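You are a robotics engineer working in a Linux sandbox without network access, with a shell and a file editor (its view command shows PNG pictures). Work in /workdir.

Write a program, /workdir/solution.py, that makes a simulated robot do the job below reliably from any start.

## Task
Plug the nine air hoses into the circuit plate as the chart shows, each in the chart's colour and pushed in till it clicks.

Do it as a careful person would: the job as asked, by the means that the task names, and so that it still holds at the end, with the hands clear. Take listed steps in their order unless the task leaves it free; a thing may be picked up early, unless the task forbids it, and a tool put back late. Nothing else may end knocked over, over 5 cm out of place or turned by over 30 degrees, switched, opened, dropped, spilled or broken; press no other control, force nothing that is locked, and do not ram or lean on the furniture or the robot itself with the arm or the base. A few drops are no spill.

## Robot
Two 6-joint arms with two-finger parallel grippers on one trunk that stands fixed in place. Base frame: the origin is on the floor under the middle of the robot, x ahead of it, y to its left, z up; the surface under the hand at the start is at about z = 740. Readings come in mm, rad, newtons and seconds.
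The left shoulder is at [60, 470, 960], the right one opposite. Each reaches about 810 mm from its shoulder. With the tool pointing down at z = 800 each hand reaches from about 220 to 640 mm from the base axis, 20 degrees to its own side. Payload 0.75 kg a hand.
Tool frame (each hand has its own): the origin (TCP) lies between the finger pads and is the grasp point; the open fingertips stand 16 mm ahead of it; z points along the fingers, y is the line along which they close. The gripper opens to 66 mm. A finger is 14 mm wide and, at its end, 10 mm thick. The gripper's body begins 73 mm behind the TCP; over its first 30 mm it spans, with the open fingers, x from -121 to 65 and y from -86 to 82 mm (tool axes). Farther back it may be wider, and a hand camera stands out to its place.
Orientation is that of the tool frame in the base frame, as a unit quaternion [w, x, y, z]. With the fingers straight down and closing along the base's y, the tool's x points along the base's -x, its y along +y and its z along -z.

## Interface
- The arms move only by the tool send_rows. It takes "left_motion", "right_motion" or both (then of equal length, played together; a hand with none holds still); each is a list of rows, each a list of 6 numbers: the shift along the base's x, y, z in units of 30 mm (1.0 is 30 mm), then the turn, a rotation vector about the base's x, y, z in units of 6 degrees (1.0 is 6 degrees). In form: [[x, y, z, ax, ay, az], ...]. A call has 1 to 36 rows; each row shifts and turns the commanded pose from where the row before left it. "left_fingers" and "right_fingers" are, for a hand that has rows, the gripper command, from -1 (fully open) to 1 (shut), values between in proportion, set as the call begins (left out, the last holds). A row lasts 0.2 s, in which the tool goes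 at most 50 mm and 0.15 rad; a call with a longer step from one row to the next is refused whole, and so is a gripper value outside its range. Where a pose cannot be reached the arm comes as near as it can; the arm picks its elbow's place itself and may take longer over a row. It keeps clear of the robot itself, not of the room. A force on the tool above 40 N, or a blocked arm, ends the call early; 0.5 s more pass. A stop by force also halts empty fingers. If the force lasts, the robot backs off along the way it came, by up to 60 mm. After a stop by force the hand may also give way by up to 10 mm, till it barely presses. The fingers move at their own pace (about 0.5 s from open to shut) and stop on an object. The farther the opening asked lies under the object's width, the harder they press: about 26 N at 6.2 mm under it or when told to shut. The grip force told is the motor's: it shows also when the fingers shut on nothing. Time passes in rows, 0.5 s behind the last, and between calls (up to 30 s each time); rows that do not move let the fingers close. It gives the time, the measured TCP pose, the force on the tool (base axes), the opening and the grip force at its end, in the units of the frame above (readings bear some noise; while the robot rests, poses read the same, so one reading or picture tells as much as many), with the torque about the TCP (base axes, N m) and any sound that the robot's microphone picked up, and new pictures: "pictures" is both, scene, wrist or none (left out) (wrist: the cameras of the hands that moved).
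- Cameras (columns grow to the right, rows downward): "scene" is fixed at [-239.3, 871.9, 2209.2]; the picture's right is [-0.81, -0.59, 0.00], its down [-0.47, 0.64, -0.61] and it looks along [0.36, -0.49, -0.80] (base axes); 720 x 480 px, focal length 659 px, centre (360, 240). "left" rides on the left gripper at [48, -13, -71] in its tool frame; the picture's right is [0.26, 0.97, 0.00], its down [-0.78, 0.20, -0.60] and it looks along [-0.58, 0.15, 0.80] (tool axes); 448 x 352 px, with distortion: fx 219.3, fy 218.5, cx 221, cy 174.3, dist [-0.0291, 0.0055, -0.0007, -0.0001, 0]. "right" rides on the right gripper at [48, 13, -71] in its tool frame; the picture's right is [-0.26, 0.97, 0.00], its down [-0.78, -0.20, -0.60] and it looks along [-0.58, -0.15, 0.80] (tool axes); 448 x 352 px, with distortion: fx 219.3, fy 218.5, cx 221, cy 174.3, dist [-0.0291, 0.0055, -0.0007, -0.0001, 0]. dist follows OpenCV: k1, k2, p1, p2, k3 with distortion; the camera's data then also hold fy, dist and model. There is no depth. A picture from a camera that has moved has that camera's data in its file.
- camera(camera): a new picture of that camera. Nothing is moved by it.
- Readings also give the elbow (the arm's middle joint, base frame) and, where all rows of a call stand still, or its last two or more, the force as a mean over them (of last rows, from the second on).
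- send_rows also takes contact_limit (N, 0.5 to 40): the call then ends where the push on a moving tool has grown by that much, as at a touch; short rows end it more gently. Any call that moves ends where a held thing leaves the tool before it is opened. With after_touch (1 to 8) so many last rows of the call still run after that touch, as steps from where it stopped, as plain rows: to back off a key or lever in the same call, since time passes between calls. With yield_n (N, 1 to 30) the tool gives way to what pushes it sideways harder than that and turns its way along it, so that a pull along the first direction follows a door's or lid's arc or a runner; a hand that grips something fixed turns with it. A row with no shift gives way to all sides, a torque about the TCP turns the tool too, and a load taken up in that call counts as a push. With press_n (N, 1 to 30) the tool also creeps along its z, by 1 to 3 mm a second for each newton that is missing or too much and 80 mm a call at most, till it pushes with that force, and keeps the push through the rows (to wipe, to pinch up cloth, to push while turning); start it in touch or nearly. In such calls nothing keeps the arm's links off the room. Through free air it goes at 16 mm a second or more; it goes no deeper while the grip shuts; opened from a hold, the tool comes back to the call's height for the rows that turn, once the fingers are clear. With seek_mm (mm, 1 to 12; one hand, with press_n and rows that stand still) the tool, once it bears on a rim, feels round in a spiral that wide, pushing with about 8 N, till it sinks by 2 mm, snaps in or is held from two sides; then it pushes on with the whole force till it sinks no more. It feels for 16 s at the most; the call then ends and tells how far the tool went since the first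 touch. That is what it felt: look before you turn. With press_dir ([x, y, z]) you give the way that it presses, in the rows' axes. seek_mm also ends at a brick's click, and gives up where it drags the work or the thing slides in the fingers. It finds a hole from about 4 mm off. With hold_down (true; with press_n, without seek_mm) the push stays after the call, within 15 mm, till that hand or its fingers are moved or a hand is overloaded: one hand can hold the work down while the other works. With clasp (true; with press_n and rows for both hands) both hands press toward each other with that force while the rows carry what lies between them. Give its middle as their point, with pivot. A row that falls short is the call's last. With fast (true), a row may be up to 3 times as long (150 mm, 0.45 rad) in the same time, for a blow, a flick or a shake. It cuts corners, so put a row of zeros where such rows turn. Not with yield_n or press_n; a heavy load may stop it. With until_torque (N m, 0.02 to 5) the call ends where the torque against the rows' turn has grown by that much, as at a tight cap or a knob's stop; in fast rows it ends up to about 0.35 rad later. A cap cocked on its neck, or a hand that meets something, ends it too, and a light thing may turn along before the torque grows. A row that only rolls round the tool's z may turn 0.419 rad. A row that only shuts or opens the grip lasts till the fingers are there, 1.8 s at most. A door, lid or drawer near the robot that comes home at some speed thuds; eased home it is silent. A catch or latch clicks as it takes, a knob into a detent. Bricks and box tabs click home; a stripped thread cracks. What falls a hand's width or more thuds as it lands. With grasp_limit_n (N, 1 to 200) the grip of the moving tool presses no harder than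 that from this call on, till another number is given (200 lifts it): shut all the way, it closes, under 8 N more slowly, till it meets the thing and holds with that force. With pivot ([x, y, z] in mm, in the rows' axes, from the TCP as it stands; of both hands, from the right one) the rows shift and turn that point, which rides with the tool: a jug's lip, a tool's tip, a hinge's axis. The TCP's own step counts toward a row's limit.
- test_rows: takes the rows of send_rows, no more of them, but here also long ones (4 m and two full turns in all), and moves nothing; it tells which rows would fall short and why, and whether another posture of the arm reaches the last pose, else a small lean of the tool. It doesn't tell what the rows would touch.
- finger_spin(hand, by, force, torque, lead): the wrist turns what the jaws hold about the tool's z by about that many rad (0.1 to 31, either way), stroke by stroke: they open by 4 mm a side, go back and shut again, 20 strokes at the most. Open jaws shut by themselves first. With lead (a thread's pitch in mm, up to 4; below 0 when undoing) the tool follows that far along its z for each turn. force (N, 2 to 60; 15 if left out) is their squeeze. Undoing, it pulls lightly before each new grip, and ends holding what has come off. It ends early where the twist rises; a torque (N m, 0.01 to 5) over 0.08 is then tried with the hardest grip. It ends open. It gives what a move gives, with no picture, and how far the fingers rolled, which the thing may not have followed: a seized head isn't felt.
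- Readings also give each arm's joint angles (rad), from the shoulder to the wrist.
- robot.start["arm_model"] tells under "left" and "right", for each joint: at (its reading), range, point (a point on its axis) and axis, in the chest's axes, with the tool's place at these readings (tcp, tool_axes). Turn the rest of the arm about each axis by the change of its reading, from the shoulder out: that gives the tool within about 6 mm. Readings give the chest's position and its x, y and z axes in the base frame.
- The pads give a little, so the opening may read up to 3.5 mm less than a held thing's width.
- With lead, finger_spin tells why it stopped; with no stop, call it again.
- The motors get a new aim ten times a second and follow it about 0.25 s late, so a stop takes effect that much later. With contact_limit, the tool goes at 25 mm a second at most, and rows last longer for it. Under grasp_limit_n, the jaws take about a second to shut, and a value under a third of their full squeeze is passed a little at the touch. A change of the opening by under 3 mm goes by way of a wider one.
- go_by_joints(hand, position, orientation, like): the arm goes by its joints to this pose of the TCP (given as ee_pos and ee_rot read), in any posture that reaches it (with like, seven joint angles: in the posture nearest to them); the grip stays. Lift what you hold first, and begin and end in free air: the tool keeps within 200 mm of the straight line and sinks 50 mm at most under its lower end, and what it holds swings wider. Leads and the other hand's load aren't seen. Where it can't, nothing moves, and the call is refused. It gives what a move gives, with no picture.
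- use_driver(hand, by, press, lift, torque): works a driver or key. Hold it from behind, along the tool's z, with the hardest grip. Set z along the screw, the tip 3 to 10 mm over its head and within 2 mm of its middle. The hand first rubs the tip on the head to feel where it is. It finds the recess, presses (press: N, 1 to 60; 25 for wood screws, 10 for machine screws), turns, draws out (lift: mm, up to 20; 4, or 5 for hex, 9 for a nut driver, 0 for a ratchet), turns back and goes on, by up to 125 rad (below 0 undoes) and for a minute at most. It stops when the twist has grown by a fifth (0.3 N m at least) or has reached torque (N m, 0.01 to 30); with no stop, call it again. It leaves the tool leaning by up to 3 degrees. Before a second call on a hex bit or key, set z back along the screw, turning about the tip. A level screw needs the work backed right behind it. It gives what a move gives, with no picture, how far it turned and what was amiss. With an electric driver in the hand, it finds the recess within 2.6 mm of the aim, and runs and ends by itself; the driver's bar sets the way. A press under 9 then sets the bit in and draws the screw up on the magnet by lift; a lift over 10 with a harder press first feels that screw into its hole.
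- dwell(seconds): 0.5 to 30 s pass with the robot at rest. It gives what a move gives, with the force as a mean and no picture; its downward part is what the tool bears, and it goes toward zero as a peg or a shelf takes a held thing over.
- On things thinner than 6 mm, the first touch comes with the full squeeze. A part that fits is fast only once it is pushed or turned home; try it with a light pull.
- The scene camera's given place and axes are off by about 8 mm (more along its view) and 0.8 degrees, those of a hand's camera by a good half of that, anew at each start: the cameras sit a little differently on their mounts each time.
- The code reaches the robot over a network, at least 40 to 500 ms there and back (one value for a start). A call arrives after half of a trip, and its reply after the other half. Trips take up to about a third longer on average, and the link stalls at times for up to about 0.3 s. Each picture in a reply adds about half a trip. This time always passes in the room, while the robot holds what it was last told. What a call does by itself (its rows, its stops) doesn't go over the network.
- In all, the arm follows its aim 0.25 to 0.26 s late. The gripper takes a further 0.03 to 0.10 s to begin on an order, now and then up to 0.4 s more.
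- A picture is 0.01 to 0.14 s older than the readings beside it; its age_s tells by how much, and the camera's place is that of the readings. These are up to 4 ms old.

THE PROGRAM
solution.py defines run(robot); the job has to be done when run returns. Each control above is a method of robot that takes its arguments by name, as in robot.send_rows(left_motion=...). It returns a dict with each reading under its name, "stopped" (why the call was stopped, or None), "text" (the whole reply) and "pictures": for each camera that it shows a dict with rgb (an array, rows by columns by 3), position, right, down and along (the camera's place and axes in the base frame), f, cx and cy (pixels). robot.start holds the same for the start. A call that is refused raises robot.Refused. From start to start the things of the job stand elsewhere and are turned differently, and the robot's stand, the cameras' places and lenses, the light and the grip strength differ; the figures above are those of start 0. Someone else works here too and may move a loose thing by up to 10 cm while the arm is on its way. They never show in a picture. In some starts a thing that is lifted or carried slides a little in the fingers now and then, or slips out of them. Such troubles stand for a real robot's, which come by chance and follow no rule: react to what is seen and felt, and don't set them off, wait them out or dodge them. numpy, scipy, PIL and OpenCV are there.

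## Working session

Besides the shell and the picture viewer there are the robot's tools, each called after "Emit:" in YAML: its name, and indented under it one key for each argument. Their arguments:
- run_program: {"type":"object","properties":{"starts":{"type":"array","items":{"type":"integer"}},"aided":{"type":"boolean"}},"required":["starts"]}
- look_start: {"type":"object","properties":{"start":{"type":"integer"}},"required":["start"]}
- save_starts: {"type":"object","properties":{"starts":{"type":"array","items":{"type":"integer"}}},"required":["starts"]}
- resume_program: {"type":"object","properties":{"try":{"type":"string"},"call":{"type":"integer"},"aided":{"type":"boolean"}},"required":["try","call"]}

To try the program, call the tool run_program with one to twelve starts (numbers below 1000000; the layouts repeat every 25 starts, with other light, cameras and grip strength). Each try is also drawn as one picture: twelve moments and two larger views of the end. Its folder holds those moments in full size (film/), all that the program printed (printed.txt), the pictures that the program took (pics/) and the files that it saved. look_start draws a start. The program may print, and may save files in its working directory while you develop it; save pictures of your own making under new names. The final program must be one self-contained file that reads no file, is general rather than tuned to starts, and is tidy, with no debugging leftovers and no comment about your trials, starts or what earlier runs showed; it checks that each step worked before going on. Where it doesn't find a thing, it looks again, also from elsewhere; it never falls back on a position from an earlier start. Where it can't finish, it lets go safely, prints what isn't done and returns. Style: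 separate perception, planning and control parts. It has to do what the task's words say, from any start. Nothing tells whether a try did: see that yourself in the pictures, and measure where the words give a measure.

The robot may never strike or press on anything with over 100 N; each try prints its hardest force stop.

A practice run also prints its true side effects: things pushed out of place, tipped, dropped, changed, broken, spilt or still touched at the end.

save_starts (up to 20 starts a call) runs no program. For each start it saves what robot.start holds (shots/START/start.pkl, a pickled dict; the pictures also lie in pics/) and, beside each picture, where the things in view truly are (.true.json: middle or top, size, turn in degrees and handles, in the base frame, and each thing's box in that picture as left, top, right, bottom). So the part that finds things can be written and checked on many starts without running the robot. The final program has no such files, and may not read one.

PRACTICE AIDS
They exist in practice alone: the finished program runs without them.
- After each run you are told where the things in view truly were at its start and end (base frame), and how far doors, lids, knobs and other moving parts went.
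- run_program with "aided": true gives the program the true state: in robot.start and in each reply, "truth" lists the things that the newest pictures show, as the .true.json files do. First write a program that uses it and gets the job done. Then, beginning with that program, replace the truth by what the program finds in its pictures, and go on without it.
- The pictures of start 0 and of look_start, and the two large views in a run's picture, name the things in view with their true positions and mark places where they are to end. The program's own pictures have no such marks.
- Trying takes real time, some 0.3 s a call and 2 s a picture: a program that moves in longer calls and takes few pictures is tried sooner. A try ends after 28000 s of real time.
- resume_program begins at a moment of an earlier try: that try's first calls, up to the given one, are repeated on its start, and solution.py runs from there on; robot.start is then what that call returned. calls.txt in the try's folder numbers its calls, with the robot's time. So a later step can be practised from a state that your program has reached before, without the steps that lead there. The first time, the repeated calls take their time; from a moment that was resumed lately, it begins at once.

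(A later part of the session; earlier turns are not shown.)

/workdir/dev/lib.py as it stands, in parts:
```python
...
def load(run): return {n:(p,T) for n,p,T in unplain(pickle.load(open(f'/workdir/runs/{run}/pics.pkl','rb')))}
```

```bash
cd /workdir; cat src/d_plan.py
```

```text
# =============================================================================
# Planning: postures, obstacles and routes
# =============================================================================

FULL_OPENING = 66.0
PICK_OPENING = 28.0
RELEASE_OPENING = 26.0
HOLDING = 2 * BARREL_RADIUS


class Trouble(Exception):
    """A step did not work out."""


def shortfall(value, wanted):
    return np.maximum(wanted - value, 0.0) ** 2


def strain(q, precise=False):
    """The cost of a posture near the arm's limits; precise work also needs a bent wrist."""
    return (150 * shortfall(q[2], 0.7) + 40 * np.sum(shortfall(-np.abs(q[[3, 5]]), -2.4)) + 0.3 * abs(q[3])
            + precise * 300 * shortfall(abs(q[4]), 0.3))


def postures_near(hand, pose):
    """The postures for a pose, drawn towards the shoulder as far as is needed to reach it easily."""
    homeward = unit(np.r_[(SHOULDER[hand] - pose.p)[:2], 0])
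    for distance in range(0, 400, 10):
        options = [q for q in postures(hand, pose.shifted(homeward * distance)) if q[2] > 0.5]
        if options:
            return options
    raise Trouble(f'the {hand} arm cannot reach {pose.p.round()}')


def posture_near(hand, pose, like=None):
    return min(postures_near(hand, pose), key=lambda q: strain(q) if like is None else norm(q - like))


def straight_path(hand, start, goal, count=12):
    """Postures along the straight way from the posture `start` to the pose `goal`."""
    origin = forward(hand, start)
    step, path = origin.step_to(goal), [start]
    for share in np.arange(1, count + 1) / count:
        q = nearest_posture(hand, origin.moved(step * share), path[-1], 0.0)
        if q is None or np.abs(q - path[-1]).max() > 1.5:
            raise Trouble(f'the {hand} arm cannot follow a straight way')
        path.append(q)
    return path


def along(path, share):
    """The posture a share of the way along a list of postures."""
    place = share * (len(path) - 1)
    index = min(int(place), len(path) - 2)
    return path[index] + (place - index) * (path[index + 1] - path[index])


@lru_cache(None)
def hand_shape(hand, opening):
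    """Boxes (middles and half sizes) that cover a hand, and points on their edges, in its tool frame."""
    camera = -13 * SIDE[hand]
    boxes = [[(-27, -86, -112), (22, 86, -76)], [(30, camera - 16, -98), (62, camera + 16, -72)],
             [(-121, -28, -140), (-60, 28, -105)], [(-60, -38, -235), (38, 38, -105)]]
    for sign in (1, -1):
        for half, thickness, back, front in ((7, 10, -6, FINGERTIP), (17, 16, -28, -6), (28, 27, -76, -28)):
            inner, outer = sorted((sign * opening / 2, sign * (opening / 2 + thickness)))
            boxes.append([(-half, inner, back), (half, outer, front)])
    middles, halves = np.mean(boxes, axis=1), np.diff(boxes, axis=1)[:, 0] / 2
    edges = np.array([s for s in itertools.product((-1, 0, 1), repeat=3) if s.count(0) < 2])
    return middles, halves, (middles[:, None] + halves[:, None] * edges).reshape(-1, 3)


def gaps_to_hand(hand, pose, opening, points):
    """Signed distances from points to a hand."""
    middles, halves, _ = hand_shape(hand, opening)
    beyond = np.abs(pose.to_local(points)[:, None] - middles) - halves
    return (np.linalg.norm(np.maximum(beyond, 0), axis=2) + np.minimum(beyond.max(2), 0)).min(1)


def hand_points(hand, pose, opening):
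    return pose.to_world(hand_shape(hand, opening)[2])


def gap_between_hands(poses, openings):
    return min(gaps_to_hand(hand, poses[hand], openings[hand],
                            hand_points(OTHER[hand], poses[OTHER[hand]], openings[OTHER[hand]])).min() for hand in HANDS)


def clash(poses, openings):
    """The cost of the hands coming near each other."""
    return 0.3 * shortfall(gap_between_hands(poses, openings), 25)


def tautness(colour, plugs):
    """The cost of stretching a hose between two plugs."""
    first, second = (plug.point(-BARREL_HALF - FERRULE_LENGTH - 15) for plug in plugs)
    return 0.5 * shortfall(HOSE_LENGTH[colour] - norm(first - second), 48)


def hose_arch(first, second, length):
    """Points along a hose that rises from two upright plugs' tails."""
    t = np.linspace(0, 1, 17)[:, None]
    arches = [first + (second - first) * t * t * (3 - 2 * t) + UP * height * (4 * t * (1 - t)) ** 0.7
              for height in range(30, 130, 5)]
    return min(arches, key=lambda arch: abs(np.linalg.norm(np.diff(arch, axis=0), axis=1).sum() - length))


def plug_over(port, height):
    """An upright plug whose tip is `height` over a port's mouth."""
    return Plug(port + (height + PIN_LENGTH + BARREL_HALF) * UP, -UP)


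def seated_plug(port):
    return plug_over(port, -PIN_LENGTH)


class Scene:
    """What the hands have to keep clear of: table, wall, chart, plate and the hoses plugged so far."""

    def __init__(self, plate, seated=()):
        self.plate = plate
        self.seated = set(seated)
        self.plugs = np.array([self.port(name) + height * UP for name in seated for height in (8, 19, 29)])
        self.hoses = np.array([point for colour, *ports in CHART if self.seated.issuperset(ports)
                               for point in hose_arch(*(seated_plug(self.port(name)).tail for name in ports),
                                                      HOSE_LENGTH[colour])])

    def port(self, name):
        return self.plate.to_world(PORT_LAYOUT[PORT_NAMES.index(name)])

    def with_ports(self, *names):
        return Scene(self.plate, self.seated.union(names))

    def clearances(self, points):
        """How far points are over the table and the plate's fittings, and from the chart and the wall."""
        x, y, z = self.plate.to_local(points).T
        height = z + PORT_HEIGHT
        return np.array([height, np.max([z - 2, -100 - x, x - 185, np.abs(y) - 205], axis=0),
                         np.maximum((225 - x) * 0.87 + height * 0.5, np.abs(y) - 250), y + 555]).min(1)

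    def crowding(self, hand, pose, opening):
        """The cost of a hand's nearness to all that."""
        cost = shortfall(self.clearances(hand_points(hand, pose, opening)), [-1, 4, 15, 5]) @ [2, 1, 0.5, 0.1]
        if len(self.plugs):
            cost += 0.5 * shortfall(gaps_to_hand(hand, pose, opening, self.plugs).reshape(-1, 3).min(1) - 7, 10).sum()
        if len(self.hoses):
            cost += 0.01 * shortfall(gaps_to_hand(hand, pose, opening, self.hoses), 15).sum()
        return float(cost)


def route(scene, starts, goals, openings, load=lambda poses: 0.0):
    """Lists of postures that take the hands to `goals`, which gives each moving hand postures to choose from.

    load(poses) is the cost of what the hands hold.
    """
    def cost(paths):
        total = 0.0
        for share in np.linspace(0, 1, 16)[1:-1]:
            poses = {hand: forward(hand, along(paths[hand], share) if hand in paths else starts[hand]) for hand in HANDS}
            total += clash(poses, openings) + load(poses) + sum(
                scene.crowding(hand, poses[hand], openings[hand]) + 0.1 * shortfall(poses[hand].p[2], floors[hand])
                for hand in paths)
        return total / 4 + sum(np.abs(np.diff(path, axis=0)).sum() + strain(path[-1]) for path in paths.values())

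    def detour(hand, path, rise, retreat):
        start, goal = (forward(hand, q) for q in path)
        vias = []
        for share in (0.2, 0.8):
            q = along(path, share)
            pose = forward(hand, q)
            place = start.p + share * (goal.p - start.p) + rise * UP + retreat * unit(SHOULDER[hand] - pose.p)
            vias.append(posture_near(hand, Pose(place, pose.R), q))
        return [path[0], *vias, path[1]]

    floors = {hand: min(forward(hand, starts[hand]).p[2], forward(hand, goals[hand][0]).p[2]) - 5 for hand in goals}
    direct = [{hand: [starts[hand], q] for hand, q in zip(goals, choice)} for choice in itertools.product(*goals.values())]
    options = direct + [{hand: detour(hand, path, rise, retreat) for hand, path in paths.items()}
                        for paths in sorted(direct, key=cost)[:2]
                        for rise, retreat in ((0, 0), (50, 0), (110, 0), (0, 30), (50, 50))]
    return min(options, key=cost)


# =============================================================================
# Planning: picking, handing over and plugging in
# =============================================================================

GRIP_ANGLE = np.radians(54)     # between the fingers and a held plug's pin
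HANDOVER_Z = 985.0              # of a hanging plug: over all plugged hoses
HANG_AHEAD = 72.0               # how far ahead of the holding hand the free plug hangs


def grip_at(centre, angle):
    """A plug as it sits between the fingers, in the tool's frame."""
    return Plug(centre, [np.sin(angle), 0, np.cos(angle)])


def grip_angle(grip):
    return float(np.arctan2(grip.axis[0], grip.axis[2]))


def table_grip(angle):
    """The grip on a lying plug that has the fingertips' lower corners on the table."""
    depth = FINGER_HALF * np.cos(angle) + FINGERTIP * np.sin(angle) - BARREL_RADIUS - 0.5
    return grip_at([0, 0, depth / np.sin(angle)], angle)


AIR_GRIP = grip_at([1.5, 0, 9.5], GRIP_ANGLE)


def fit_for_plugging(grip):
    """Whether the fingers hold the barrel well, and they and the camera stay clear of the port."""
    corner = np.array([FINGER_HALF, 0, FINGERTIP]) - grip.centre
    return abs(grip_angle(grip) - GRIP_ANGLE + 0.04) < 0.2 and 0 < corner @ grip.axis < BARREL_HALF - 1


def pose_around(plug, grip, azimuth):
    """The tool's pose that has `plug` at `grip` in its frame, with the fingers closing across `azimuth`."""
    def frame(axis, across):
        across = unit(across - (across @ axis) * axis)
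        return np.column_stack([np.cross(across, axis), across, axis])

    R = frame(plug.axis, about_z(azimuth)[:, 1]) @ frame(grip.axis, np.array([0, 1.0, 0])).T
    return Pose(plug.centre - R @ grip.centre, R)


def cheapest(options, what):
    """The option of least cost among (cost, option) pairs."""
    best = min(options, key=lambda option: option[0], default=None)
    if best is None:
        raise Trouble(f'no way found to {what}')
    return best


def rest_postures(scene, hand):
    return postures_near(hand, Pose([scene.plate.p[0] - 30, 330 * SIDE[hand], 1030], leaning(-0.3 * SIDE[hand], 0.2)))


def viewing_postures(hand, place, distance):
    """Postures in which the camera has a free view of a place, as much from above as the arm allows."""
    for tilt in np.radians([-20, 0, 15, 30, 45]):
        R = leaning(heading(place - SHOULDER[hand]) * max(tilt, 0) / 0.8, tilt)
        pose = Pose(place - R @ (np.array([48.0, 0, -71]) + distance * np.array([-0.34, 0, 0.94])), R)
        if any(q[2] > 0.6 for q in postures(hand, pose)):
            break
    return postures_near(hand, pose)


def plan_pick(scene, plugs, neighbours):
    """The easiest of some lying plugs to pick: cost and (plug, hand, grip, posture)."""
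    options = []
    for plug, hand, angle in itertools.product(plugs, HANDS, (GRIP_ANGLE, GRIP_ANGLE + 0.09, np.pi / 2)):
        grip = table_grip(angle)
        pose = pose_around(plug, grip, heading(-plug.axis))
        points = np.array([other.point(s) for other in neighbours if other is not plug for s in (-15, 0, 15)])
        hemmed = shortfall(gaps_to_hand(hand, pose, PICK_OPENING, points), 11).sum() if len(points) else 0
        cost = (scene.crowding(hand, pose, PICK_OPENING) + hemmed + 80 * (angle - GRIP_ANGLE)
                + 30 * (1 - plug.quality) + 2 * abs(heading(-plug.axis)))
        options += [(cost + strain(q, True), (plug, hand, grip, q)) for q in postures(hand, pose)]
    return cheapest(options, 'pick a plug')


def hanging_pose(colour, grip, place, azimuth):
    """The pose of a hand that holds a hose by one plug so that the other hangs near `place`."""
    R = leaning(azimuth, grip_angle(grip) - np.radians(38))
    return Pose(place - HANG_AHEAD * about_z(azimuth)[:, 0] + (HOSE_LENGTH[colour] - 28) * UP, R)


def stand_off(pose, azimuth, distance):
    return pose.shifted(-distance * unit(about_z(azimuth)[:, 0] + pose.R[:, 2]))


def plan_handover(scene, colour, holder, grip, site):
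    """Where to let a hose hang, near `site`, for the other hand: the holder's pose, the place and that hand's azimuth."""
    taker, options = OTHER[holder], []
    openings = {holder: HOLDING, taker: FULL_OPENING}
    for x, y in itertools.product(scene.plate.p[0] + np.array([-20, 20, 60]), np.arange(-200, 201, 40)):
        place = np.array([x, y, HANDOVER_Z])
        holds, takes = [], []
        for azimuth in np.radians(np.arange(30, 101, 10)):
            pose = hanging_pose(colour, grip, place, -SIDE[holder] * azimuth)
            holds += [(strain(q), azimuth, pose) for q in postures(holder, pose)]
            pose = pose_around(Plug(place, -UP), AIR_GRIP, -SIDE[taker] * azimuth)
            takes += [(2 * strain(q, True) + 60 * shortfall(abs(q[4]), 0.5) + 30 * shortfall(q[2], 1.0), azimuth, pose)
                      for q in postures(taker, pose)]
        options += [(hold[0] + take[0] + 10 * shortfall(hold[1] + take[1], 2.4) + 0.02 * norm((place - site)[:2]),
                     ({holder: hold[2], taker: take[2]}, place, -SIDE[taker] * take[1])) for hold in holds for take in takes]
    options = sorted(options, key=lambda option: option[0])[:20]
    poses, place, azimuth = cheapest([(cost + clash(plan[0], openings), plan) for cost, plan in options], 'hand over')[1]
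    return poses[holder], place, azimuth


class Way:
    """One hand's way down to a port with its plug, and back without it."""

    def __init__(self, scene, hand, name, grip, azimuth, seated):
        self.hand, self.name, self.grip, self.azimuth, self.seated = hand, name, grip, azimuth, seated
        self.port = scene.port(name)
        pose = forward(hand, seated)
        self.clear = pose.shifted(-60 * pose.R[:, 2])
        self.poses = [(pose.shifted(rise * UP), HOLDING) for rise in (0, 45, 90)] + [
            (pose.shifted(-back * pose.R[:, 2] + rise * UP), RELEASE_OPENING)
            for back, rise in ((0, 0), (30, 0), (60, 0), (60, 45), (60, 90))]

    def crowding(self, scene, after):
        """The cost of this way; `after` is the scene once the plug is in."""
        return sum(weight * (scene if index < 5 else after).crowding(self.hand, *self.poses[index])
                   for index, weight in enumerate((1, 0.5, 0.3, 0.7, 0.5, 0.5, 0.7, 0.5)))

    def over(self, shift):
        """The posture that has the hand shifted from where the plug is seated, or None."""
        return nearest_posture(self.hand, self.poses[0][0].shifted(shift), self.seated)


def ways_to(scene, after, hand, name, grip):
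    """A hand's ways to a port as (cost, way), the cheapest first."""
    ways = []
    for azimuth in -SIDE[hand] * np.radians(np.arange(-20, 131, 7.5)):
        pose = pose_around(seated_plug(scene.port(name)), grip, azimuth)
        q = min(postures(hand, pose), key=strain, default=None)
        if q is not None:
            way = Way(scene, hand, name, grip, azimuth, q)
            hovering = way.over(35 * UP)
            if hovering is not None:
                ways.append((strain(q, True) + strain(hovering, True) + way.crowding(scene, after), way))
    return sorted(ways, key=lambda option: option[0])


def plan_plugging(scene, colour, ports, grips):
    """Which hand plugs in where: cost and (first way, second way, the shift at which the second hand waits)."""
    options = []
    for (hand, other), (name, last) in itertools.product(itertools.permutations(HANDS), itertools.permutations(ports)):
        half = scene.with_ports(name)
        firsts = ways_to(scene, half, hand, name, grips[hand])[:7]
        seconds = ways_to(half, half.with_ports(last), other, last, grips[other])[:7]
        options += [(a + b, first, second) for a, first in firsts for b, second in seconds]
    plans = []
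    for cost, first, second in sorted(options, key=lambda option: option[0]):
        if plans and cost > min(plan[0] for plan in plans):
            break
        homeward = unit(np.r_[(SHOULDER[second.hand] - second.port)[:2], 0])
        for rise, retreat in itertools.product((50, 90), (0, 30, 60)):
            shift = rise * UP + retreat * homeward
            q = second.over(shift)
            if q is not None:
                waiting = forward(second.hand, q)
                plugs = [seated_plug(first.port), second.grip.carried(waiting)]
                extra = tautness(colour, plugs) + scene.crowding(second.hand, waiting, HOLDING) + 0.02 * retreat + sum(
                    clash({first.hand: pose, second.hand: waiting}, {first.hand: opening, second.hand: HOLDING})
                    for pose, opening in first.poses[1:4:2] + first.poses[6:7])
                plans.append((cost + extra, (first, second, shift)))
    return cheapest(plans, f'reach {ports[0]} and {ports[1]}')
```

```bash
cd /workdir; cat src/e_control.py; cat dev/rec.py; cat dev/mk.sh; cat dev/x2.py; cat dev/lib.py; cat dev/t20.py
```

```text
# =============================================================================
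# Control: moving the arms and taking pictures
# =============================================================================

ROW_UNITS = np.array([30.0] * 3 + [np.radians(6.0)] * 3)
ROWS_PER_CALL = 36


def finger_command(opening):
    return float(np.clip(1 - 2 * opening / FULL_OPENING, -1, 1))


class Play:
    """Predicts where the soft joints of an arm come to rest, relative to their command."""

    def __init__(self, hand):
        self.hand = hand
        self.learnt = np.zeros((2, 6))      # for falling and for rising joints

    def lag(self, q, direction):
        """Reading minus command; `direction` runs from -1 (falling) to 1 (rising) for each joint."""
        elbow, wrist, tool = arm_frames(self.hand, q)
        outward = unit(np.r_[(wrist - SHOULDER[self.hand])[:2], 0])
        lever = 0.6 * wrist + 0.4 * tool.p
        sag = np.array([0, 3.7e-5 * (lever - SHOULDER[self.hand]) @ outward,
                        2.7e-5 * (lever - elbow) @ outward, 0, 0, 0])
        friction = np.array([0.003, 0.004, 0.004, 0.003, 0.003, 0.002]) + 0.55 * np.abs(sag)
        rising = (direction + 1) / 2
        return sag - direction * friction + (1 - rising) * self.learnt[0] + rising * self.learnt[1]

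    def observe(self, q, direction, lag):
        surprise = np.clip(lag - self.lag(q, direction), -0.01, 0.01)
        self.learnt += 0.35 * surprise * np.array([direction <= -1, direction >= 1])


class Rig:
    """The robot, moved and read in true poses."""

    def __init__(self, robot):
        self.robot = robot
        self.readings = dict(robot.start)
        self.calibration = Calibration()
        self.play = {hand: Play(hand) for hand in HANDS}
        self.command = {hand: self.read_pose(hand) for hand in HANDS}

    # ---- readings ----

    def joints(self, hand):
        return joint_angles(self.readings, hand)

    def posture(self, hand):
        return self.joints(hand) + self.calibration.joint_errors(hand)

    def read_pose(self, hand):
        return Pose(self.readings[hand + '_ee_pos'], from_quaternion(self.readings[hand + '_ee_rot']))

    def pose(self, hand):
        return self.calibration.correction(hand, self.joints(hand)) @ self.read_pose(hand)

    def width(self, hand):
        return float(self.readings[hand + '_width'])

    def force(self, hand):
        return np.array(self.readings[hand + '_ft_force'], float)

    def look(self, hand):
        data = self.robot.camera(camera=hand)['pictures'][hand]
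        picture = Picture(hand, data, self.joints(hand))
        picture.pose = self.calibration.camera_pose(picture)
        return picture

    # ---- motion ----

    def send(self, commands, openings=None, **options):
        """Play equally long lists of commanded poses, one list for each hand that takes part."""
        count = len(next(iter(commands.values())))
        for first in range(0, count, ROWS_PER_CALL):
            arguments = {hand + '_fingers': finger_command(opening) for hand, opening in (openings or {}).items()}
            for hand, poses in commands.items():
                chain = [self.command[hand]] + poses[first:first + ROWS_PER_CALL]
                arguments[hand + '_motion'] = [(a.step_to(b) / ROW_UNITS).tolist() for a, b in zip(chain, chain[1:])]
            reply = self.robot.send_rows(pictures='none', **arguments, **options)
            self.readings.update(reply)
            cut_short = reply['stopped'] or any('out of reach' in key for key in reply)
            for hand, poses in commands.items():
                self.command[hand] = self.read_pose(hand) if cut_short else poses[:first + ROWS_PER_CALL][-1]
            if cut_short:
                break
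        return reply

    def home(self, hand, q):
        """Go to joint angles by an absolute command, so that the commanded pose is known."""
        pose = forward(hand, q)
        self.readings.update(self.robot.go_by_joints(
            hand=hand, position=pose.p.tolist(), orientation=to_quaternion(pose.R), like=np.insert(q, 2, 0).tolist()))
        self.command[hand] = pose

    def fingers(self, hand, opening, **options):
        return self.send({hand: [self.command[hand]] * 3}, {hand: opening}, **options)

    def wait(self, seconds):
        self.readings.update(self.robot.dwell(seconds=seconds))

    def follow(self, paths, speed=150.0, openings=None, **options):
        """Move along paths, each a function from 0..1 to true joint angles, at up to `speed` mm/s."""
        grid = np.linspace(0, 1, 41)
        effort = np.zeros(len(grid) - 1)
        for hand, path in paths.items():
            qs = np.array([path(s) for s in grid])
            poses = [forward(hand, q) for q in qs]
            steps = np.array([a.step_to(b) for a, b in zip(poses, poses[1:])])
            effort = np.max([effort, np.linalg.norm(steps[:, :3], axis=1) / (0.2 * speed),
                             np.linalg.norm(steps[:, 3:], axis=1) / 0.11,
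                             np.abs(np.diff(qs, axis=0)).max(1) / 0.2], axis=0)
        done = np.r_[0, np.cumsum(effort + 1e-6)]
        pace = np.minimum(1, np.minimum(*(np.arange(1, int(done[-1]) + 4)[::d] for d in (1, -1))) / 3)
        marks = np.interp(np.cumsum(pace) / pace.sum() * done[-1], done, grid)
        commands, directions = {}, {}
        for hand, path in paths.items():
            errors = self.calibration.joint_errors(hand)
            qs = np.array([path(s) for s in np.r_[0, marks]]) - errors
            direction, commands[hand] = np.zeros(6), []
            slack = forward(hand, qs[0] - self.play[hand].lag(qs[0], direction)).step_to(self.command[hand])
            for before, q, share in zip(qs, qs[1:], np.linspace(1, 0, len(qs))[1:]):
                direction = np.clip(direction + (q - before) / 0.004, -1, 1)
                commands[hand].append(forward(hand, q - self.play[hand].lag(q, direction)).moved(slack * share ** 4))
            directions[hand] = direction
        reply = self.send(commands, openings, **options)
        if not reply['stopped']:
            for hand, direction in directions.items():
                self.play[hand].observe(self.joints(hand), direction, self.joints(hand) - self.commanded_joints(hand))
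        return reply

    def swing(self, goals, **options):
        """Go to true joint angles, straight in joint space."""
        def path(start, goal):
            return lambda s: start + s * (goal - start)
        return self.follow({hand: path(self.posture(hand), q) for hand, q in goals.items()}, **options)

    def glide(self, goals, **options):
        """Go to true poses along straight lines."""
        return self.follow({hand: straight_path(hand, self.posture(hand), goal) for hand, goal in goals.items()},
                           **options)

    def nudge(self, hand, step, **options):
        """Make a small step (shift and turn), allowing for the joints' play."""
        q, play = self.joints(hand), self.play[hand]
        weights = np.array([1.0] * 3 + [90.0] * 3)
        J = arm_jacobian(hand, q) * weights[:, None]
        ease = np.diag([10.0, 10.0, 10.0, 25.0, 15.0, 15.0]) ** 2
        change = np.linalg.solve(J.T @ J + ease, J.T @ (step * weights))
        moving = np.abs(change) * np.linalg.norm(J, axis=0) > 0.35
        direction = np.sign(change) * moving
        commanded = self.commanded_joints(hand)
        slack = np.clip((q - commanded - play.lag(q, direction)) * direction, 0, None)
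        commanded += moving * change + 0.85 * direction * slack
        stride = self.command[hand].step_to(forward(hand, commanded))
        rows = 2 + int(max(norm(stride[:3]) / 8, norm(stride[3:]) / 0.06))
        reply = self.send({hand: [self.command[hand].moved(stride * (k + 1) / rows) for k in range(rows)]}, **options)
        if not reply['stopped'] and not options:
            moved = (self.joints(hand) - q) * direction > 0.0015
            play.observe(q, direction * moved, self.joints(hand) - commanded)
        return reply

    def commanded_joints(self, hand):
        q = self.joints(hand)
        J = arm_jacobian(hand, q) * np.array([1.0] * 3 + [200.0] * 3)[:, None]
        for _ in range(3):
            gap = forward(hand, q).step_to(self.command[hand]) * ([1.0] * 3 + [200.0] * 3)
            q = q + np.linalg.solve(J.T @ J + 25 * np.eye(6), J.T @ gap)
        return q

    def settle(self, hand, goal, tolerance=1.0, tries=5):
        """Nudge the tool till it is within `tolerance` mm of `goal`; returns the distance left."""
        for _ in range(tries):
            step = self.pose(hand).step_to(goal)
            if norm(step[:3]) < tolerance and norm(step[3:]) < 0.03:
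                break
            if self.nudge(hand, step)['stopped']:
                break
        return norm(goal.p - self.pose(hand).p)


# ---------------- development only ----------------
import pickle, traceback, time, copy
np.set_printoptions(precision=2, suppress=True, linewidth=200)
D=np.radians
class Rec:
    def __init__(s,robot): s.r=robot; s.start=robot.start; s.Refused=robot.Refused; s.n=0; s.f=open('log.txt','w'); s.pics=[]; s.t0=time.time(); s.last=dict(robot.start)
    def __getattr__(s,name):
        def call(**k):
            o=getattr(s.r,name)(**k); s.n+=1; s.last.update(o)
            ex={a:b for a,b in o.items() if a not in('stopped','text','t','pictures','truth','chest position','chest axes','stops so far') and not a.startswith(('left_','right_')) and 'joints allow' not in a}
            if name=='camera': s.f.write(f'{s.n} camera {k}\n')
            else:
                hs=[h for h in HANDS if h+'_motion' in k or k.get('hand')==h]
                s.f.write(f"{s.n} {name} t={o.get('t')} "+' '.join(f"{h} n={len(k.get(h+'_motion',[]))} p={o[h+'_ee_pos']} F={o[h+'_ft_force']} w={o[h+'_width']}" for h in hs)+f" {({a:b for a,b in k.items() if not a.endswith('motion') and a!='pictures'}) or ''} {o.get('stopped') or ''} {ex or ''}\n")
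            s.f.flush(); return o
        return call
def note(*a):
    REC.f.write('   # '+' '.join(str(x.round(2) if isinstance(x,np.ndarray) else round(x,2) if isinstance(x,float) else x) for x in a)+'\n'); REC.f.flush()
_look=Rig.look
def _look2(self,hand):
    p=_look(self,hand); REC.pics.append((REC.n,p,{h:self.pose(h) for h in HANDS})); return p
Rig.look=_look2
def plain(o):
    if isinstance(o,Picture): return {'__cls':'Picture',**{k:plain(v) for k,v in o.__dict__.items() if k not in('colours','brightness','brass','_purity')},'_purity':{}}
    if type(o).__name__ in globals() and hasattr(o,'__dict__') and not isinstance(o,(Rec,np.ndarray)): return {'__cls':type(o).__name__,**{k:plain(v) for k,v in o.__dict__.items() if k not in('robot','rig')}}
    if isinstance(o,dict): return {k:plain(v) for k,v in o.items()}
    if isinstance(o,(list,tuple)): return type(o)(plain(v) for v in o)
    return o
def unplain(o):
    if isinstance(o,dict):
        d={k:unplain(v) for k,v in o.items() if k!='__cls'}
        if '__cls' not in o: return d
        x=object.__new__(globals()[o['__cls']]); x.__dict__.update(d); return x
    if isinstance(o,(list,tuple)): return type(o)(unplain(v) for v in o)
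    return o
def checkpoint(rig,name,**extra):
    note('CHECKPOINT',name,REC.n); pickle.dump(plain(dict(rig=rig,**extra)),open(f'cp_{name}.pkl','wb'))
def restore(path):
    d=unplain(pickle.load(open('/workdir/runs/'+path,'rb'))); d['rig'].robot=REC; return d
def harness(fn,robot):
    global REC
    REC=Rec(robot)
    try: fn(REC)
    except Exception: note(traceback.format_exc()); print(traceback.format_exc()[-600:])
    finally:
        pickle.dump(plain(REC.pics),open('pics.pkl','wb')); note('real',time.time()-REC.t0)
#!/bin/bash
cd /workdir; cat src/[a-z]_*.py dev/rec.py dev/$1.py > solution.py; python3 -m py_compile solution.py
SURVEY=[((370,90,900),-20,0),((390,60,890),-55,10),((400,60,860),-80,45),((370,30,860),-15,45),((420,150,900),-95,10)]
E6=np.array([1,1,1,57,57,57])
def P(pl): return f'{pl.centre.round(1)} {pl.axis.round(3)*1} q{pl.quality:.2f} ang {np.degrees(np.arctan2(pl.axis[0],pl.axis[2])):.1f}'
def park(hand): return posture_near(hand,Pose([350,SIDE[hand]*330,1020],leaning(0,0)))
def survey(rig):
    for hand in HANDS: rig.home(hand,park(hand))
    for hand in HANDS:
        s=SIDE[hand]
        for k,(p,az,t) in enumerate(SURVEY):
            c=rig.calibration.plate().p if rig.calibration.sightings else np.array([400,-70,0])
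            q=posture_near(hand,Pose([p[0]+c[0]-400,c[1]+s*p[1],p[2]],leaning(D(az)*s,D(t))))
            rig.swing({hand:q},speed=200)
            note('err',rig.pose(hand).step_to(forward(hand,q))*E6)
            pic=rig.look(hand)
            if k<2: note('search',rig.calibration.search(pic))
            else: note('learn',len(rig.calibration.learn(pic,8)))
        rig.calibration.refit()
        rig.swing({hand:park(hand)},speed=200)
    note(rig.calibration.values[:4],np.degrees(rig.calibration.joint_errors('left')),np.degrees(rig.calibration.joint_errors('right')))
def pick(rig,hand,colour):
    s=SIDE[hand]
    rig.swing({hand:posture_near(hand,Pose([340,270 if s>0 else -400,900],leaning(0,D(-20))))},speed=200)
    plugs=lying_plugs(rig.look(hand),colour); note([p.centre.round() for p in plugs])
    plug=min(plugs,key=lambda p:p.centre[0]+abs(p.centre[1])*.3)
    R=leaning(heading(-plug.axis),0)
    rig.swing({hand:posture_near(hand,Pose(np.r_[plug.centre[:2],800]-R[:,0]*-15,R))},openings={hand:40})
    plug=min(lying_plugs(rig.look(hand),colour),key=lambda p:norm(p.centre-plug.centre)); note(P(plug))
    R=leaning(heading(-plug.axis),0); goal=Pose(np.r_[plug.centre[:2],740+17.5],R)
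    rig.glide({hand:goal.shifted(UP*10)},openings={hand:34}); note('err',rig.pose(hand).step_to(goal.shifted(UP*10))*E6)
    for z in (3,0):
        rig.nudge(hand,rig.pose(hand).step_to(goal.shifted(UP*z))); note('err',rig.pose(hand).step_to(goal.shifted(UP*z))*E6)
    rig.fingers(hand,0)
    rig.glide({hand:goal.shifted(UP*100+[50,0,0])},speed=100)
    rig.glide({hand:goal.shifted(UP*280+[80,0,0])},speed=100)
def take(rig,hand,colour,expect,az):
    plug=Plug(expect,-UP); pics=[]
    for k,back in enumerate((75,35,0)):
        goal=pose_around(plug,GRIP,az); goal=goal.shifted(-goal.R[:,2]*back*.5-about_z(az)[:,0]*back*.7)
        if k==0: rig.swing({hand:posture_near(hand,goal)},openings={hand:66}); rig.wait(3)
        else: rig.glide({hand:goal},speed=80)
        pic=rig.look(hand); pics.append(pic)
        found=hanging_plugs(pic,colour); plug=min(found,key=lambda p:norm(p.centre-plug.centre)); note('mono',P(plug))
        if k: plug=fit_plug(pics[-2:],colour,plug,hanging_prior); note('duo',P(plug))
    goal=pose_around(plug,GRIP,az); note('err',rig.pose(hand).step_to(goal)*E6); note('settle',rig.settle(hand,goal,1.2,3))
    exp=plug.carried(rig.pose(hand).inverse()); note('expected',P(exp))
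    rig.fingers(hand,0); held=held_plug(rig.look(hand),colour,rig.pose(hand),exp); note('held',P(held))
    return held
def go(robot):
    rig=Rig(robot); survey(rig); checkpoint(rig,'survey'); colour='yellow'
    pick(rig,'left',colour); checkpoint(rig,'picked')
    c=rig.calibration.plate().p; AZ={'left':D(-70),'right':D(70)}; F={h:about_z(AZ[h])[:,0] for h in HANDS}
    S=np.array([c[0],20,970.])
    rig.swing({'left':posture_near('left',Pose(S-F['left']*80+UP*195,leaning(AZ['left'],D(20))))},speed=120)
    grips={}
    grips['right']=take(rig,'right',colour,rig.pose('left').p+F['left']*85-UP*195,AZ['right'])
    S=np.array([c[0]-10,0,1110.])
    rig.glide({h:Pose(S-F[h]*80,leaning(AZ[h],D(35))) for h in HANDS},speed=100)
    rig.look('right'); rig.fingers('left',66)
    S=np.array([c[0],-20,970.])
    rig.swing({'right':posture_near('right',Pose(S-F['right']*80+UP*170,leaning(AZ['right'],D(15)))),'left':posture_near('left',Pose(S-F['left']*110+UP*50,leaning(AZ['left'],D(50))))},speed=100)
    grips['left']=take(rig,'left',colour,rig.pose('right').p+F['right']*80-UP*170,AZ['left'])
    ports={'left':'S2','right':'V14'}; AZ={'left':D(-55),'right':D(65)}
    S=np.array([c[0],0,1000.])
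    rig.glide({h:pose_around(Plug(S-F[h]*55,-UP),grips[h],AZ[h]) for h in HANDS},speed=100)
    for z in (70,12):
        rig.glide({h:pose_around(plug_over(rig.calibration.port(ports[h]),z+(h=='right')*10),grips[h],AZ[h]) for h in HANDS},speed=100)
    checkpoint(rig,'hover',grips=grips)
    for h in HANDS:
        for z in (8,4):
            pic=rig.look(h); grips[h]=held_plug(pic,colour,rig.pose(h),grips[h]); note('held',P(grips[h]))
            port,ok=rig.calibration.port_as_seen(pic,ports[h]); note('port',ok,port-rig.calibration.port(ports[h]))
            note('settle',rig.settle(h,pose_around(plug_over(port,z),grips[h],AZ[h]),.8,4))
        rig.look(h); rig.look(OTHER[h]); checkpoint(rig,'aim'+h,grips=grips,port=port)
        for z in (1,-2,-5,-8,-11,-14):
            goal=pose_around(plug_over(port,z),grips[h],AZ[h]); o=rig.nudge(h,rig.pose(h).step_to(goal)); note(z,'tip',rig.pose(h).to_world(grips[h].tip)-port)
        rig.look(h)
        for k in range(4):
            o=rig.send({h:[rig.command[h].shifted(-UP*2)]*2}); note('tip',rig.pose(h).to_world(grips[h].tip)-port)
            if o['stopped'] or 'click' in o['text']: break
        note('held',P(held_plug(rig.look(h),colour,rig.pose(h),grips[h]))); rig.look(OTHER[h])
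    for h in HANDS:
        rig.fingers(h,30); T=rig.pose(h); rig.glide({h:T.shifted(-T.R[:,2]*70)}); rig.look(h)
def run(robot): harness(go,robot)
import glob,pickle,sys,time,os
for _f in sorted(glob.glob('/workdir/src/[a-z]_*.py')): exec(compile(open(_f).read(),_f,'exec'))
np.set_printoptions(precision=2, suppress=True, linewidth=200)
def pics_of(path):
    L=pickle.load(open(path,'rb')); V=[]
    for i,o in enumerate(L):
        for h in HANDS:
            if h in o.get('pictures',{}) and h+'_ee_pos' in o:
                p=Picture(h,o['pictures'][h],joint_angles(o,h)); p.i=i; p.o=o; V.append(p)
    return V
from mont import mont
def drawplug(im,p,plug,col=(0,255,0),S=1):
    pts,_=outline(p,plug); f=lambda P: np.round(((np.clip(p.project(P),-2000,2000)+.5)*S-.5)*8).astype(np.int32)
    cv2.polylines(im,[f(pts)],True,col,1,cv2.LINE_AA,3); cv2.polylines(im,[f(plug.point(np.array([BARREL_HALF,BARREL_HALF+PIN_LENGTH])))],False,col,1,cv2.LINE_AA,3)
def big(p,S=1): return cv2.resize(p.rgb[...,::-1].copy(),None,fx=S,fy=S,interpolation=cv2.INTER_CUBIC)
def crop(p,plugs,P=None,half=50,S=4):
    im=big(p,S)
    for pl,c in zip(plugs,[(0,255,0),(255,0,255),(255,255,0),(255,255,255)]*9): drawplug(im,p,pl,c,S)
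    uv=(p.project(plugs[0].centre if P is None else P)+.5)*S
    return cv2.getRectSubPix(im,(2*half*S,)*2,(float(round(uv[0]))+.5,float(round(uv[1]))+.5))
exec(open('/workdir/dev/rec.py').read().replace('Rig.look=_look2',''))
def load(run): return {n:(p,T) for n,p,T in unplain(pickle.load(open(f'/workdir/runs/{run}/pics.pkl','rb')))}
exec(open('/workdir/dev/lib.py').read())
def show(scene,colour,ports,grips):
    t=time.time()
    try: cost,(a,b,shift)=plan_plugging(scene,colour,ports,grips)
    except Trouble as e: return 999,str(e)
    def desc(w,sc,after):
        hard=min((gaps_to_hand(w.hand,p,o,sc.plugs).min()-7 for p,o in w.poses),default=99) if len(sc.plugs) else 99
        soft=min(gaps_to_hand(w.hand,p,o,(sc if i<5 else after).hoses).min() if len((sc if i<5 else after).hoses) else 99 for i,(p,o) in enumerate(w.poses))
        return f'{w.hand[0]}:{w.name:3s} az{np.degrees(w.azimuth):4.0f} el{w.seated[2]:.1f} q4{w.seated[4]:5.2f} hard{hard:3.0f} soft{soft:3.0f}'
    half=scene.with_ports(a.name); wait=forward(b.hand,b.over(shift))
    g=min(gap_between_hands({a.hand:p,b.hand:wait},{a.hand:o,b.hand:HOLDING}) for p,o in a.poses[:2]+a.poses[3:])
    return cost,f'{cost:5.0f} {desc(a,scene,half)} | {desc(b,half,half.with_ports(b.name))} | wait {norm(shift[:2]):.0f},{shift[2]:.0f} gap {g:.0f} t{time.time()-t:.1f}'
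LAY=[(358,-67,-2.7),(418,-70,3),(419,-129,-2.3),(456,-117,1.3),(468,-68,0)]
if __name__=='__main__':
  for x,y,yaw in LAY[:1]+LAY[2:]:
    scene=Scene(Pose([x,y,792.5],about_z(D(yaw)))); print(x,y)
    for colour,*ports in CHART:
        picker='right' if colour=='red' else 'left'
        print(show(scene,colour,ports,{picker:table_grip(GRIP_ANGLE),OTHER[picker]:AIR_GRIP})[1]); scene=scene.with_ports(*ports)
```

View /workdir/start0/pics/000_scene.png

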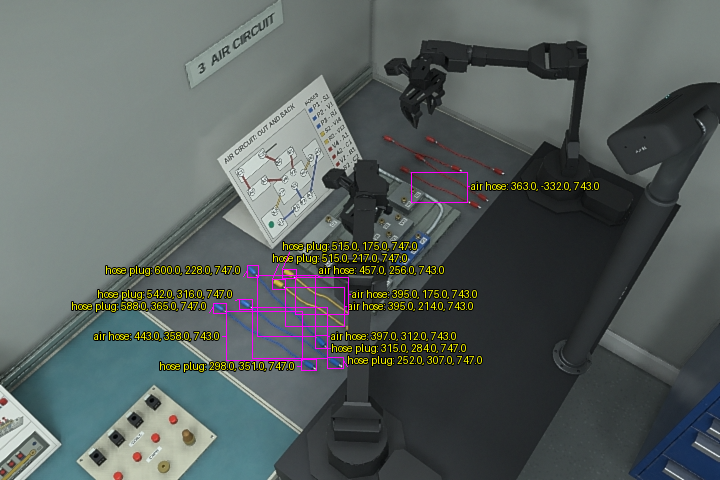

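```bash
cd /workdir; export OMP_NUM_THREADS=1 OPENBLAS_NUM_THREADS=1; python3 dev/t20.py; cat dev/x6.py; cat dev/x4.py; cat dev/v2.py; cat dev/mont.py; python3 -c "
import pickle
L=pickle.load(open('dev/layouts.pkl','rb'))
print(type(L)); 
import numpy as np
np.set_printoptions(precision=0,suppress=True,linewidth=200)
for k,v in (L.items() if isinstance(L,dict) else enumerate(L)): print(k,v) if k<2 else None
"; ls shots/0 shots/0/pics
```

```text
358 -67
    2 l:A2  az -40 el2.0 q4-0.38 hard 99 soft 99 | r:C1  az  70 el0.8 q4 0.48 hard 29 soft 38 | wait 0,50 gap 28 t0.5
    4 r:C2  az  92 el1.0 q4 0.91 hard 99 soft106 | l:B2  az  -2 el0.8 q4 0.98 hard 47 soft 43 | wait 60,50 gap 42 t1.9
    2 l:V2  az -85 el1.3 q4 0.48 hard 23 soft 21 | r:B1  az  40 el2.1 q4-0.41 hard 25 soft 36 | wait 0,50 gap 30 t0.9
    4 l:A1  az -32 el1.8 q4-0.36 hard 14 soft 21 | r:V4  az  18 el1.8 q4-0.64 hard  9 soft  7 | wait 30,50 gap 26 t4.0
    2 r:R2  az  40 el2.4 q4-0.63 hard 73 soft 78 | l:V12 az -40 el1.3 q4 0.43 hard 14 soft 18 | wait 0,90 gap 29 t0.7
    2 l:S2  az -55 el2.2 q4-0.49 hard 88 soft 91 | r:V14 az  32 el1.8 q4-0.49 hard 14 soft 16 | wait 0,50 gap 40 t1.1
    2 l:P3  az  -2 el0.9 q4 1.23 hard 68 soft 75 | r:R1  az  32 el2.5 q4-0.70 hard 13 soft 26 | wait 0,50 gap 42 t0.8
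   79 l:V1  az -55 el1.7 q4-0.22 hard  3 soft-17 | r:P2  az  10 el2.0 q4 0.88 hard  5 soft  6 | wait 60,90 gap 23 t2.5
    3 l:S1  az -63 el2.3 q4-0.55 hard 15 soft 28 | r:P1  az -20 el1.3 q4 1.36 hard 10 soft 18 | wait 30,90 gap 26 t2.2
419 -129
    3 l:A2  az-100 el1.1 q4 1.05 hard 99 soft 99 | r:C1  az  70 el0.7 q4 0.61 hard 29 soft 38 | wait 0,90 gap 25 t1.1
    3 r:C2  az  92 el0.8 q4 1.09 hard 99 soft106 | l:B2  az -48 el0.7 q4 0.33 hard 39 soft 19 | wait 30,90 gap 25 t0.5
    2 l:V2  az -78 el0.7 q4 0.52 hard 28 soft 28 | r:B1  az  40 el2.0 q4-0.40 hard 25 soft 36 | wait 0,50 gap 27 t1.1
    4 l:A1  az -32 el1.3 q4 0.29 hard 13 soft 20 | r:V4  az  18 el1.9 q4-0.53 hard  9 soft  7 | wait 30,50 gap 25 t3.5
no way found to reach R2 and V12
    3 l:S2  az -70 el1.8 q4-0.39 hard 80 soft 71 | r:V14 az  32 el1.9 q4-0.41 hard 14 soft 17 | wait 0,50 gap 47 t1.1
    2 l:P3  az -25 el0.8 q4 0.84 hard 70 soft 78 | r:R1  az  25 el2.5 q4-0.64 hard 12 soft 24 | wait 0,50 gap 68 t0.7
   99 l:V1  az -55 el1.2 q4 0.10 hard  3 soft-17 | r:P2  az  10 el2.1 q4-0.77 hard  5 soft  6 | wait 60,90 gap 20 t2.5
    3 l:S1  az -63 el2.0 q4-0.36 hard 15 soft 28 | r:P1  az -12 el1.7 q4 1.08 hard 10 soft 15 | wait 30,90 gap 26 t3.2
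456 -117
    3 r:A2  az  63 el1.0 q4 0.32 hard 99 soft 99 | l:C1  az -78 el0.8 q4 0.83 hard 30 soft 36 | wait 0,50 gap 35 t0.3
no way found to reach B2 and C2
    2 l:V2  az -55 el0.7 q4 0.30 hard 39 soft 40 | r:B1  az 108 el0.9 q4 1.40 hard 47 soft 45 | wait 0,50 gap 44 t0.4
    6 l:A1  az -32 el1.3 q4 0.23 hard 11 soft 17 | r:V4  az  18 el1.8 q4-0.47 hard 10 soft  9 | wait 30,50 gap 25 t3.5
no way found to reach R2 and V12
    3 l:S2  az -63 el1.8 q4-0.33 hard 82 soft 78 | r:V14 az  32 el1.8 q4-0.34 hard 15 soft 19 | wait 0,50 gap 40 t1.3
    2 l:P3  az -25 el0.7 q4 0.80 hard 69 soft 77 | r:R1  az  25 el2.3 q4-0.52 hard 12 soft 22 | wait 0,50 gap 65 t0.7
   90 l:V1  az -48 el1.1 q4 0.19 hard  6 soft-17 | r:P2  az  18 el2.1 q4-0.64 hard  4 soft  3 | wait 60,50 gap 17 t2.2
    3 l:S1  az -63 el1.9 q4-0.35 hard 15 soft 27 | r:P1  az -12 el1.6 q4 1.05 hard 11 soft 17 | wait 30,90 gap 26 t3.9
468 -68
no way found to reach A2 and C1
   27 r:B2  az  92 el0.8 q4 1.05 hard150 soft155 | l:C2  az -25 el0.7 q4 0.44 hard 21 soft-10 | wait 30,90 gap 43 t1.4
    2 l:V2  az -70 el0.9 q4 0.41 hard 32 soft 34 | r:B1  az 100 el0.9 q4 1.24 hard 45 soft 45 | wait 0,50 gap 39 t0.4
    8 r:V4  az  25 el1.6 q4-0.37 hard  8 soft  4 | l:A1  az -25 el1.4 q4-0.30 hard 17 soft 23 | wait 60,90 gap 26 t3.1
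    2 r:R2  az  40 el2.1 q4-0.43 hard 73 soft 77 | l:V12 az -40 el0.9 q4 0.38 hard 13 soft 16 | wait 0,90 gap 28 t0.6
    3 l:S2  az -55 el1.9 q4-0.36 hard 87 soft 90 | r:V14 az  32 el1.6 q4-0.31 hard 14 soft 18 | wait 0,50 gap 38 t1.3
    2 l:P3  az -10 el0.8 q4 0.98 hard 70 soft 78 | r:R1  az  25 el2.2 q4-0.46 hard 12 soft 23 | wait 0,50 gap 47 t0.7
  115 l:V1  az -48 el1.4 q4-0.10 hard  7 soft-16 | r:P2  az  25 el2.0 q4-0.55 hard  2 soft -0 | wait 60,50 gap 18 t2.5
    3 l:S1  az -63 el2.0 q4-0.44 hard 15 soft 27 | r:P1  az -12 el1.3 q4 1.12 hard 11 soft 16 | wait 30,90 gap 26 t2.9
SURVEY=[((370,90,900),-20,0),((390,60,890),-55,10),((400,60,860),-80,45),((370,30,860),-15,45),((420,150,900),-95,10)]
E6=np.array([1,1,1,57,57,57])
def P(pl): return f'{pl.centre.round(1)} {pl.axis.round(3)*1} q{pl.quality:.2f} ang {np.degrees(np.arctan2(pl.axis[0],pl.axis[2])):.1f}'
def park(hand): return posture_near(hand,Pose([350,SIDE[hand]*330,1020],leaning(0,0)))
def survey(rig):
    for hand in HANDS: rig.home(hand,park(hand))
    for hand in HANDS:
        s=SIDE[hand]
        for k,(p,az,t) in enumerate(SURVEY):
            c=rig.calibration.plate().p if rig.calibration.sightings else np.array([400,-70,0])
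            q=posture_near(hand,Pose([p[0]+c[0]-400,c[1]+s*p[1],p[2]],leaning(D(az)*s,D(t))))
            rig.swing({hand:q},speed=200)
            note('err',rig.pose(hand).step_to(forward(hand,q))*E6)
            pic=rig.look(hand)
            if k<2: note('search',rig.calibration.search(pic))
            else: note('learn',len(rig.calibration.learn(pic,8)))
        rig.calibration.refit()
        rig.swing({hand:park(hand)},speed=200)
    note(rig.calibration.values[:4],np.degrees(rig.calibration.joint_errors('left')),np.degrees(rig.calibration.joint_errors('right')))

def go(robot):
    rig=Rig(robot); survey(rig); checkpoint(rig,'survey'); out=[]
    for hand,colour in (('left','yellow'),('left','blue'),('right','red')):
        s=SIDE[hand]; c=rig.calibration.plate().p
        rig.swing({hand:posture_near(hand,Pose([c[0]-20,c[1]+s*340,900],leaning(0,D(-20))))},speed=200,openings={hand:66})
        plugs=lying_plugs(rig.look(hand),colour)
        plug=min([p for p in plugs if p.axis[0]<-.8],key=lambda p:abs(p.centre[0]-320)+abs(p.centre[1]-c[1]-s*340)*.5); note(P(plug)); ns=[]
        for tilt,roll,dist in ((-36,0,100),(-36,25,110),(-36,-25,110),(-5,0,100),(15,0,105),(-5,25,110),(-5,-25,110),(-36,0,150),(-36,0,210)):
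            R=rotation(plug.axis*D(roll))@leaning(heading(-plug.axis),D(tilt))
            cam=np.array([48,-13*s,-71.]); local=cam+unit([0,0,12]-cam)*(dist+(12 if roll else 0))
            T=Pose(plug.centre-R@local,R); T.p[2]=max(T.p[2],740+(48 if roll else 24))
            rig.swing({hand:posture_near(hand,T)},speed=120); rig.look(hand); ns.append(REC.n)
        out.append((hand,colour,plug.centre,plug.axis,ns))
        rig.swing({hand:park(hand)},speed=200)
    pickle.dump(out,open('orbit.pkl','wb'))
def run(robot): harness(go,robot)
E6=np.array([1,1,1,57,57,57])
def P(pl): return f'{pl.centre.round(1)} {pl.axis.round(3)*1} q{pl.quality:.2f} ang {np.degrees(np.arctan2(pl.axis[0],pl.axis[2])):.1f} tip {pl.tip.round(1)}'
def go(robot):
    d=restore('010_start0/cp_hover.pkl'); rig=d['rig']; grips=d['grips']; colour='yellow'
    ports={'left':'S2','right':'V14'}; AZ={'left':D(-80),'right':D(65)}
    for h in HANDS:
        pic=rig.look(h)
        for _ in range(2): grips[h]=held_plug(pic,colour,rig.pose(h),grips[h])
    rig.glide({h:pose_around(plug_over(rig.calibration.port(ports[h]),35),grips[h],AZ[h]) for h in HANDS},speed=60)
    for h in HANDS:
      port=rig.calibration.port(ports[h]); f=about_z(AZ[h])[:,0]; l=about_z(AZ[h])[:,1]; B=np.array([f,l,UP])
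      def tip(): return B@(rig.pose(h).to_world(grips[h].tip)-port)
      for mode,off in [('p',(0,0)),('p',(1.5,0)),('p',(0,1.5)),('p',(-2,0)),('p',(0,-2.5)),('p',(2.5,0)),('s',(2.5,0)),('s',(0,3)),('s',(-3,-2))]:
        note('=====',h,mode,off,rig.joints(h))
        aim=lambda z: pose_around(plug_over(port+off[0]*f+off[1]*l,z),grips[h],AZ[h])
        rig.glide({h:aim(12)},speed=50)
        pic=rig.look(h); grips[h]=held_plug(pic,colour,rig.pose(h),grips[h]); port,ok=rig.calibration.port_as_seen(pic,ports[h]); note('held',P(grips[h]),'port',ok,port-rig.calibration.port(ports[h]),'tip',tip())
        for z in (8,5,2.5):
            rig.nudge(h,rig.pose(h).step_to(aim(z))); note(z,'tip',tip())
        if mode=='p':
            for z in (-1,-4,-5):
                st=rig.pose(h).step_to(aim(z)); st[:2]=0; st[3:]=0
                rig.nudge(h,st,fast=False); note(z,'tip',tip())
        else:
            o=rig.send({h:[rig.command[h]]*3},press_n=5,seek_mm=5,press_dir=[0,0,-1]); note('tip',tip(),o['text'][:400]); rig.command[h]=rig.read_pose(h)
        rig.look(h)
        rig.glide({h:rig.pose(h).shifted(UP*30)},speed=40); note('up',tip())
        if tip()[2]<8: return
def run(robot): harness(go,robot)
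exec(open('/workdir/dev/lib.py').read())
run=sys.argv[1]; P=load(run); ns=[int(a) for a in sys.argv[2:]]
mont([big(P[n][0]) for n in ns],'v/m.png',3,1,True,[str(n) for n in ns])
import sys,cv2,numpy as np
def mont(files,out,cols=3,scale=1.0,rot=False,labels=None,crop=None):
    ims=[]
    for i,f in enumerate(files):
        im=cv2.imread(f) if isinstance(f,str) else f
        if crop: im=im[crop[1]:crop[3],crop[0]:crop[2]]
        if rot: im=im[::-1,::-1]
        im=cv2.resize(np.ascontiguousarray(im),None,fx=scale,fy=scale,interpolation=cv2.INTER_CUBIC if scale>1 else cv2.INTER_AREA)
        cv2.putText(im,labels[i] if labels else (f.split('/')[-1][:-4] if isinstance(f,str) else str(i)),(4,16),0,.5,(0,255,255),1)
        ims.append(im)
    h=max(i.shape[0] for i in ims); w=max(i.shape[1] for i in ims)
    rows=(len(ims)+cols-1)//cols
    M=np.zeros((rows*h,cols*w,3),np.uint8)
    for i,im in enumerate(ims): M[i//cols*h:i//cols*h+im.shape[0],i%cols*w:i%cols*w+im.shape[1]]=im
    cv2.imwrite(out,M)
if __name__=='__main__':
    mont(sys.argv[4:],'/workdir/v/m.png',int(sys.argv[1]),float(sys.argv[2]),sys.argv[3]=='r')
<class 'dict'>
0 (array([358., -67., 793.,  -0.]), [[515.0, 175.0], [274.0, 176.0], [275.0, 211.0], [515.0, 217.0], [600.0, 228.0], [315.0, 284.0], [252.0, 307.0], [542.0, 316.0], [298.0, 351.0], [588.0, 365.0]])
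1 (array([356., -67., 792.,   0.]), [[375.0, 193.0], [665.0, 201.0], [235.0, 210.0], [309.0, 242.0], [549.0, 248.0], [316.0, 273.0], [607.0, 289.0], [443.0, 304.0], [618.0, 329.0], [339.0, 410.0]])
shots/0:
pics
start.pkl

shots/0/pics:
000_left.json
000_left.png
000_left.true.json
000_right.json
000_right.png
000_right.true.json
000_scene.json
000_scene.png
000_scene.true.json
```

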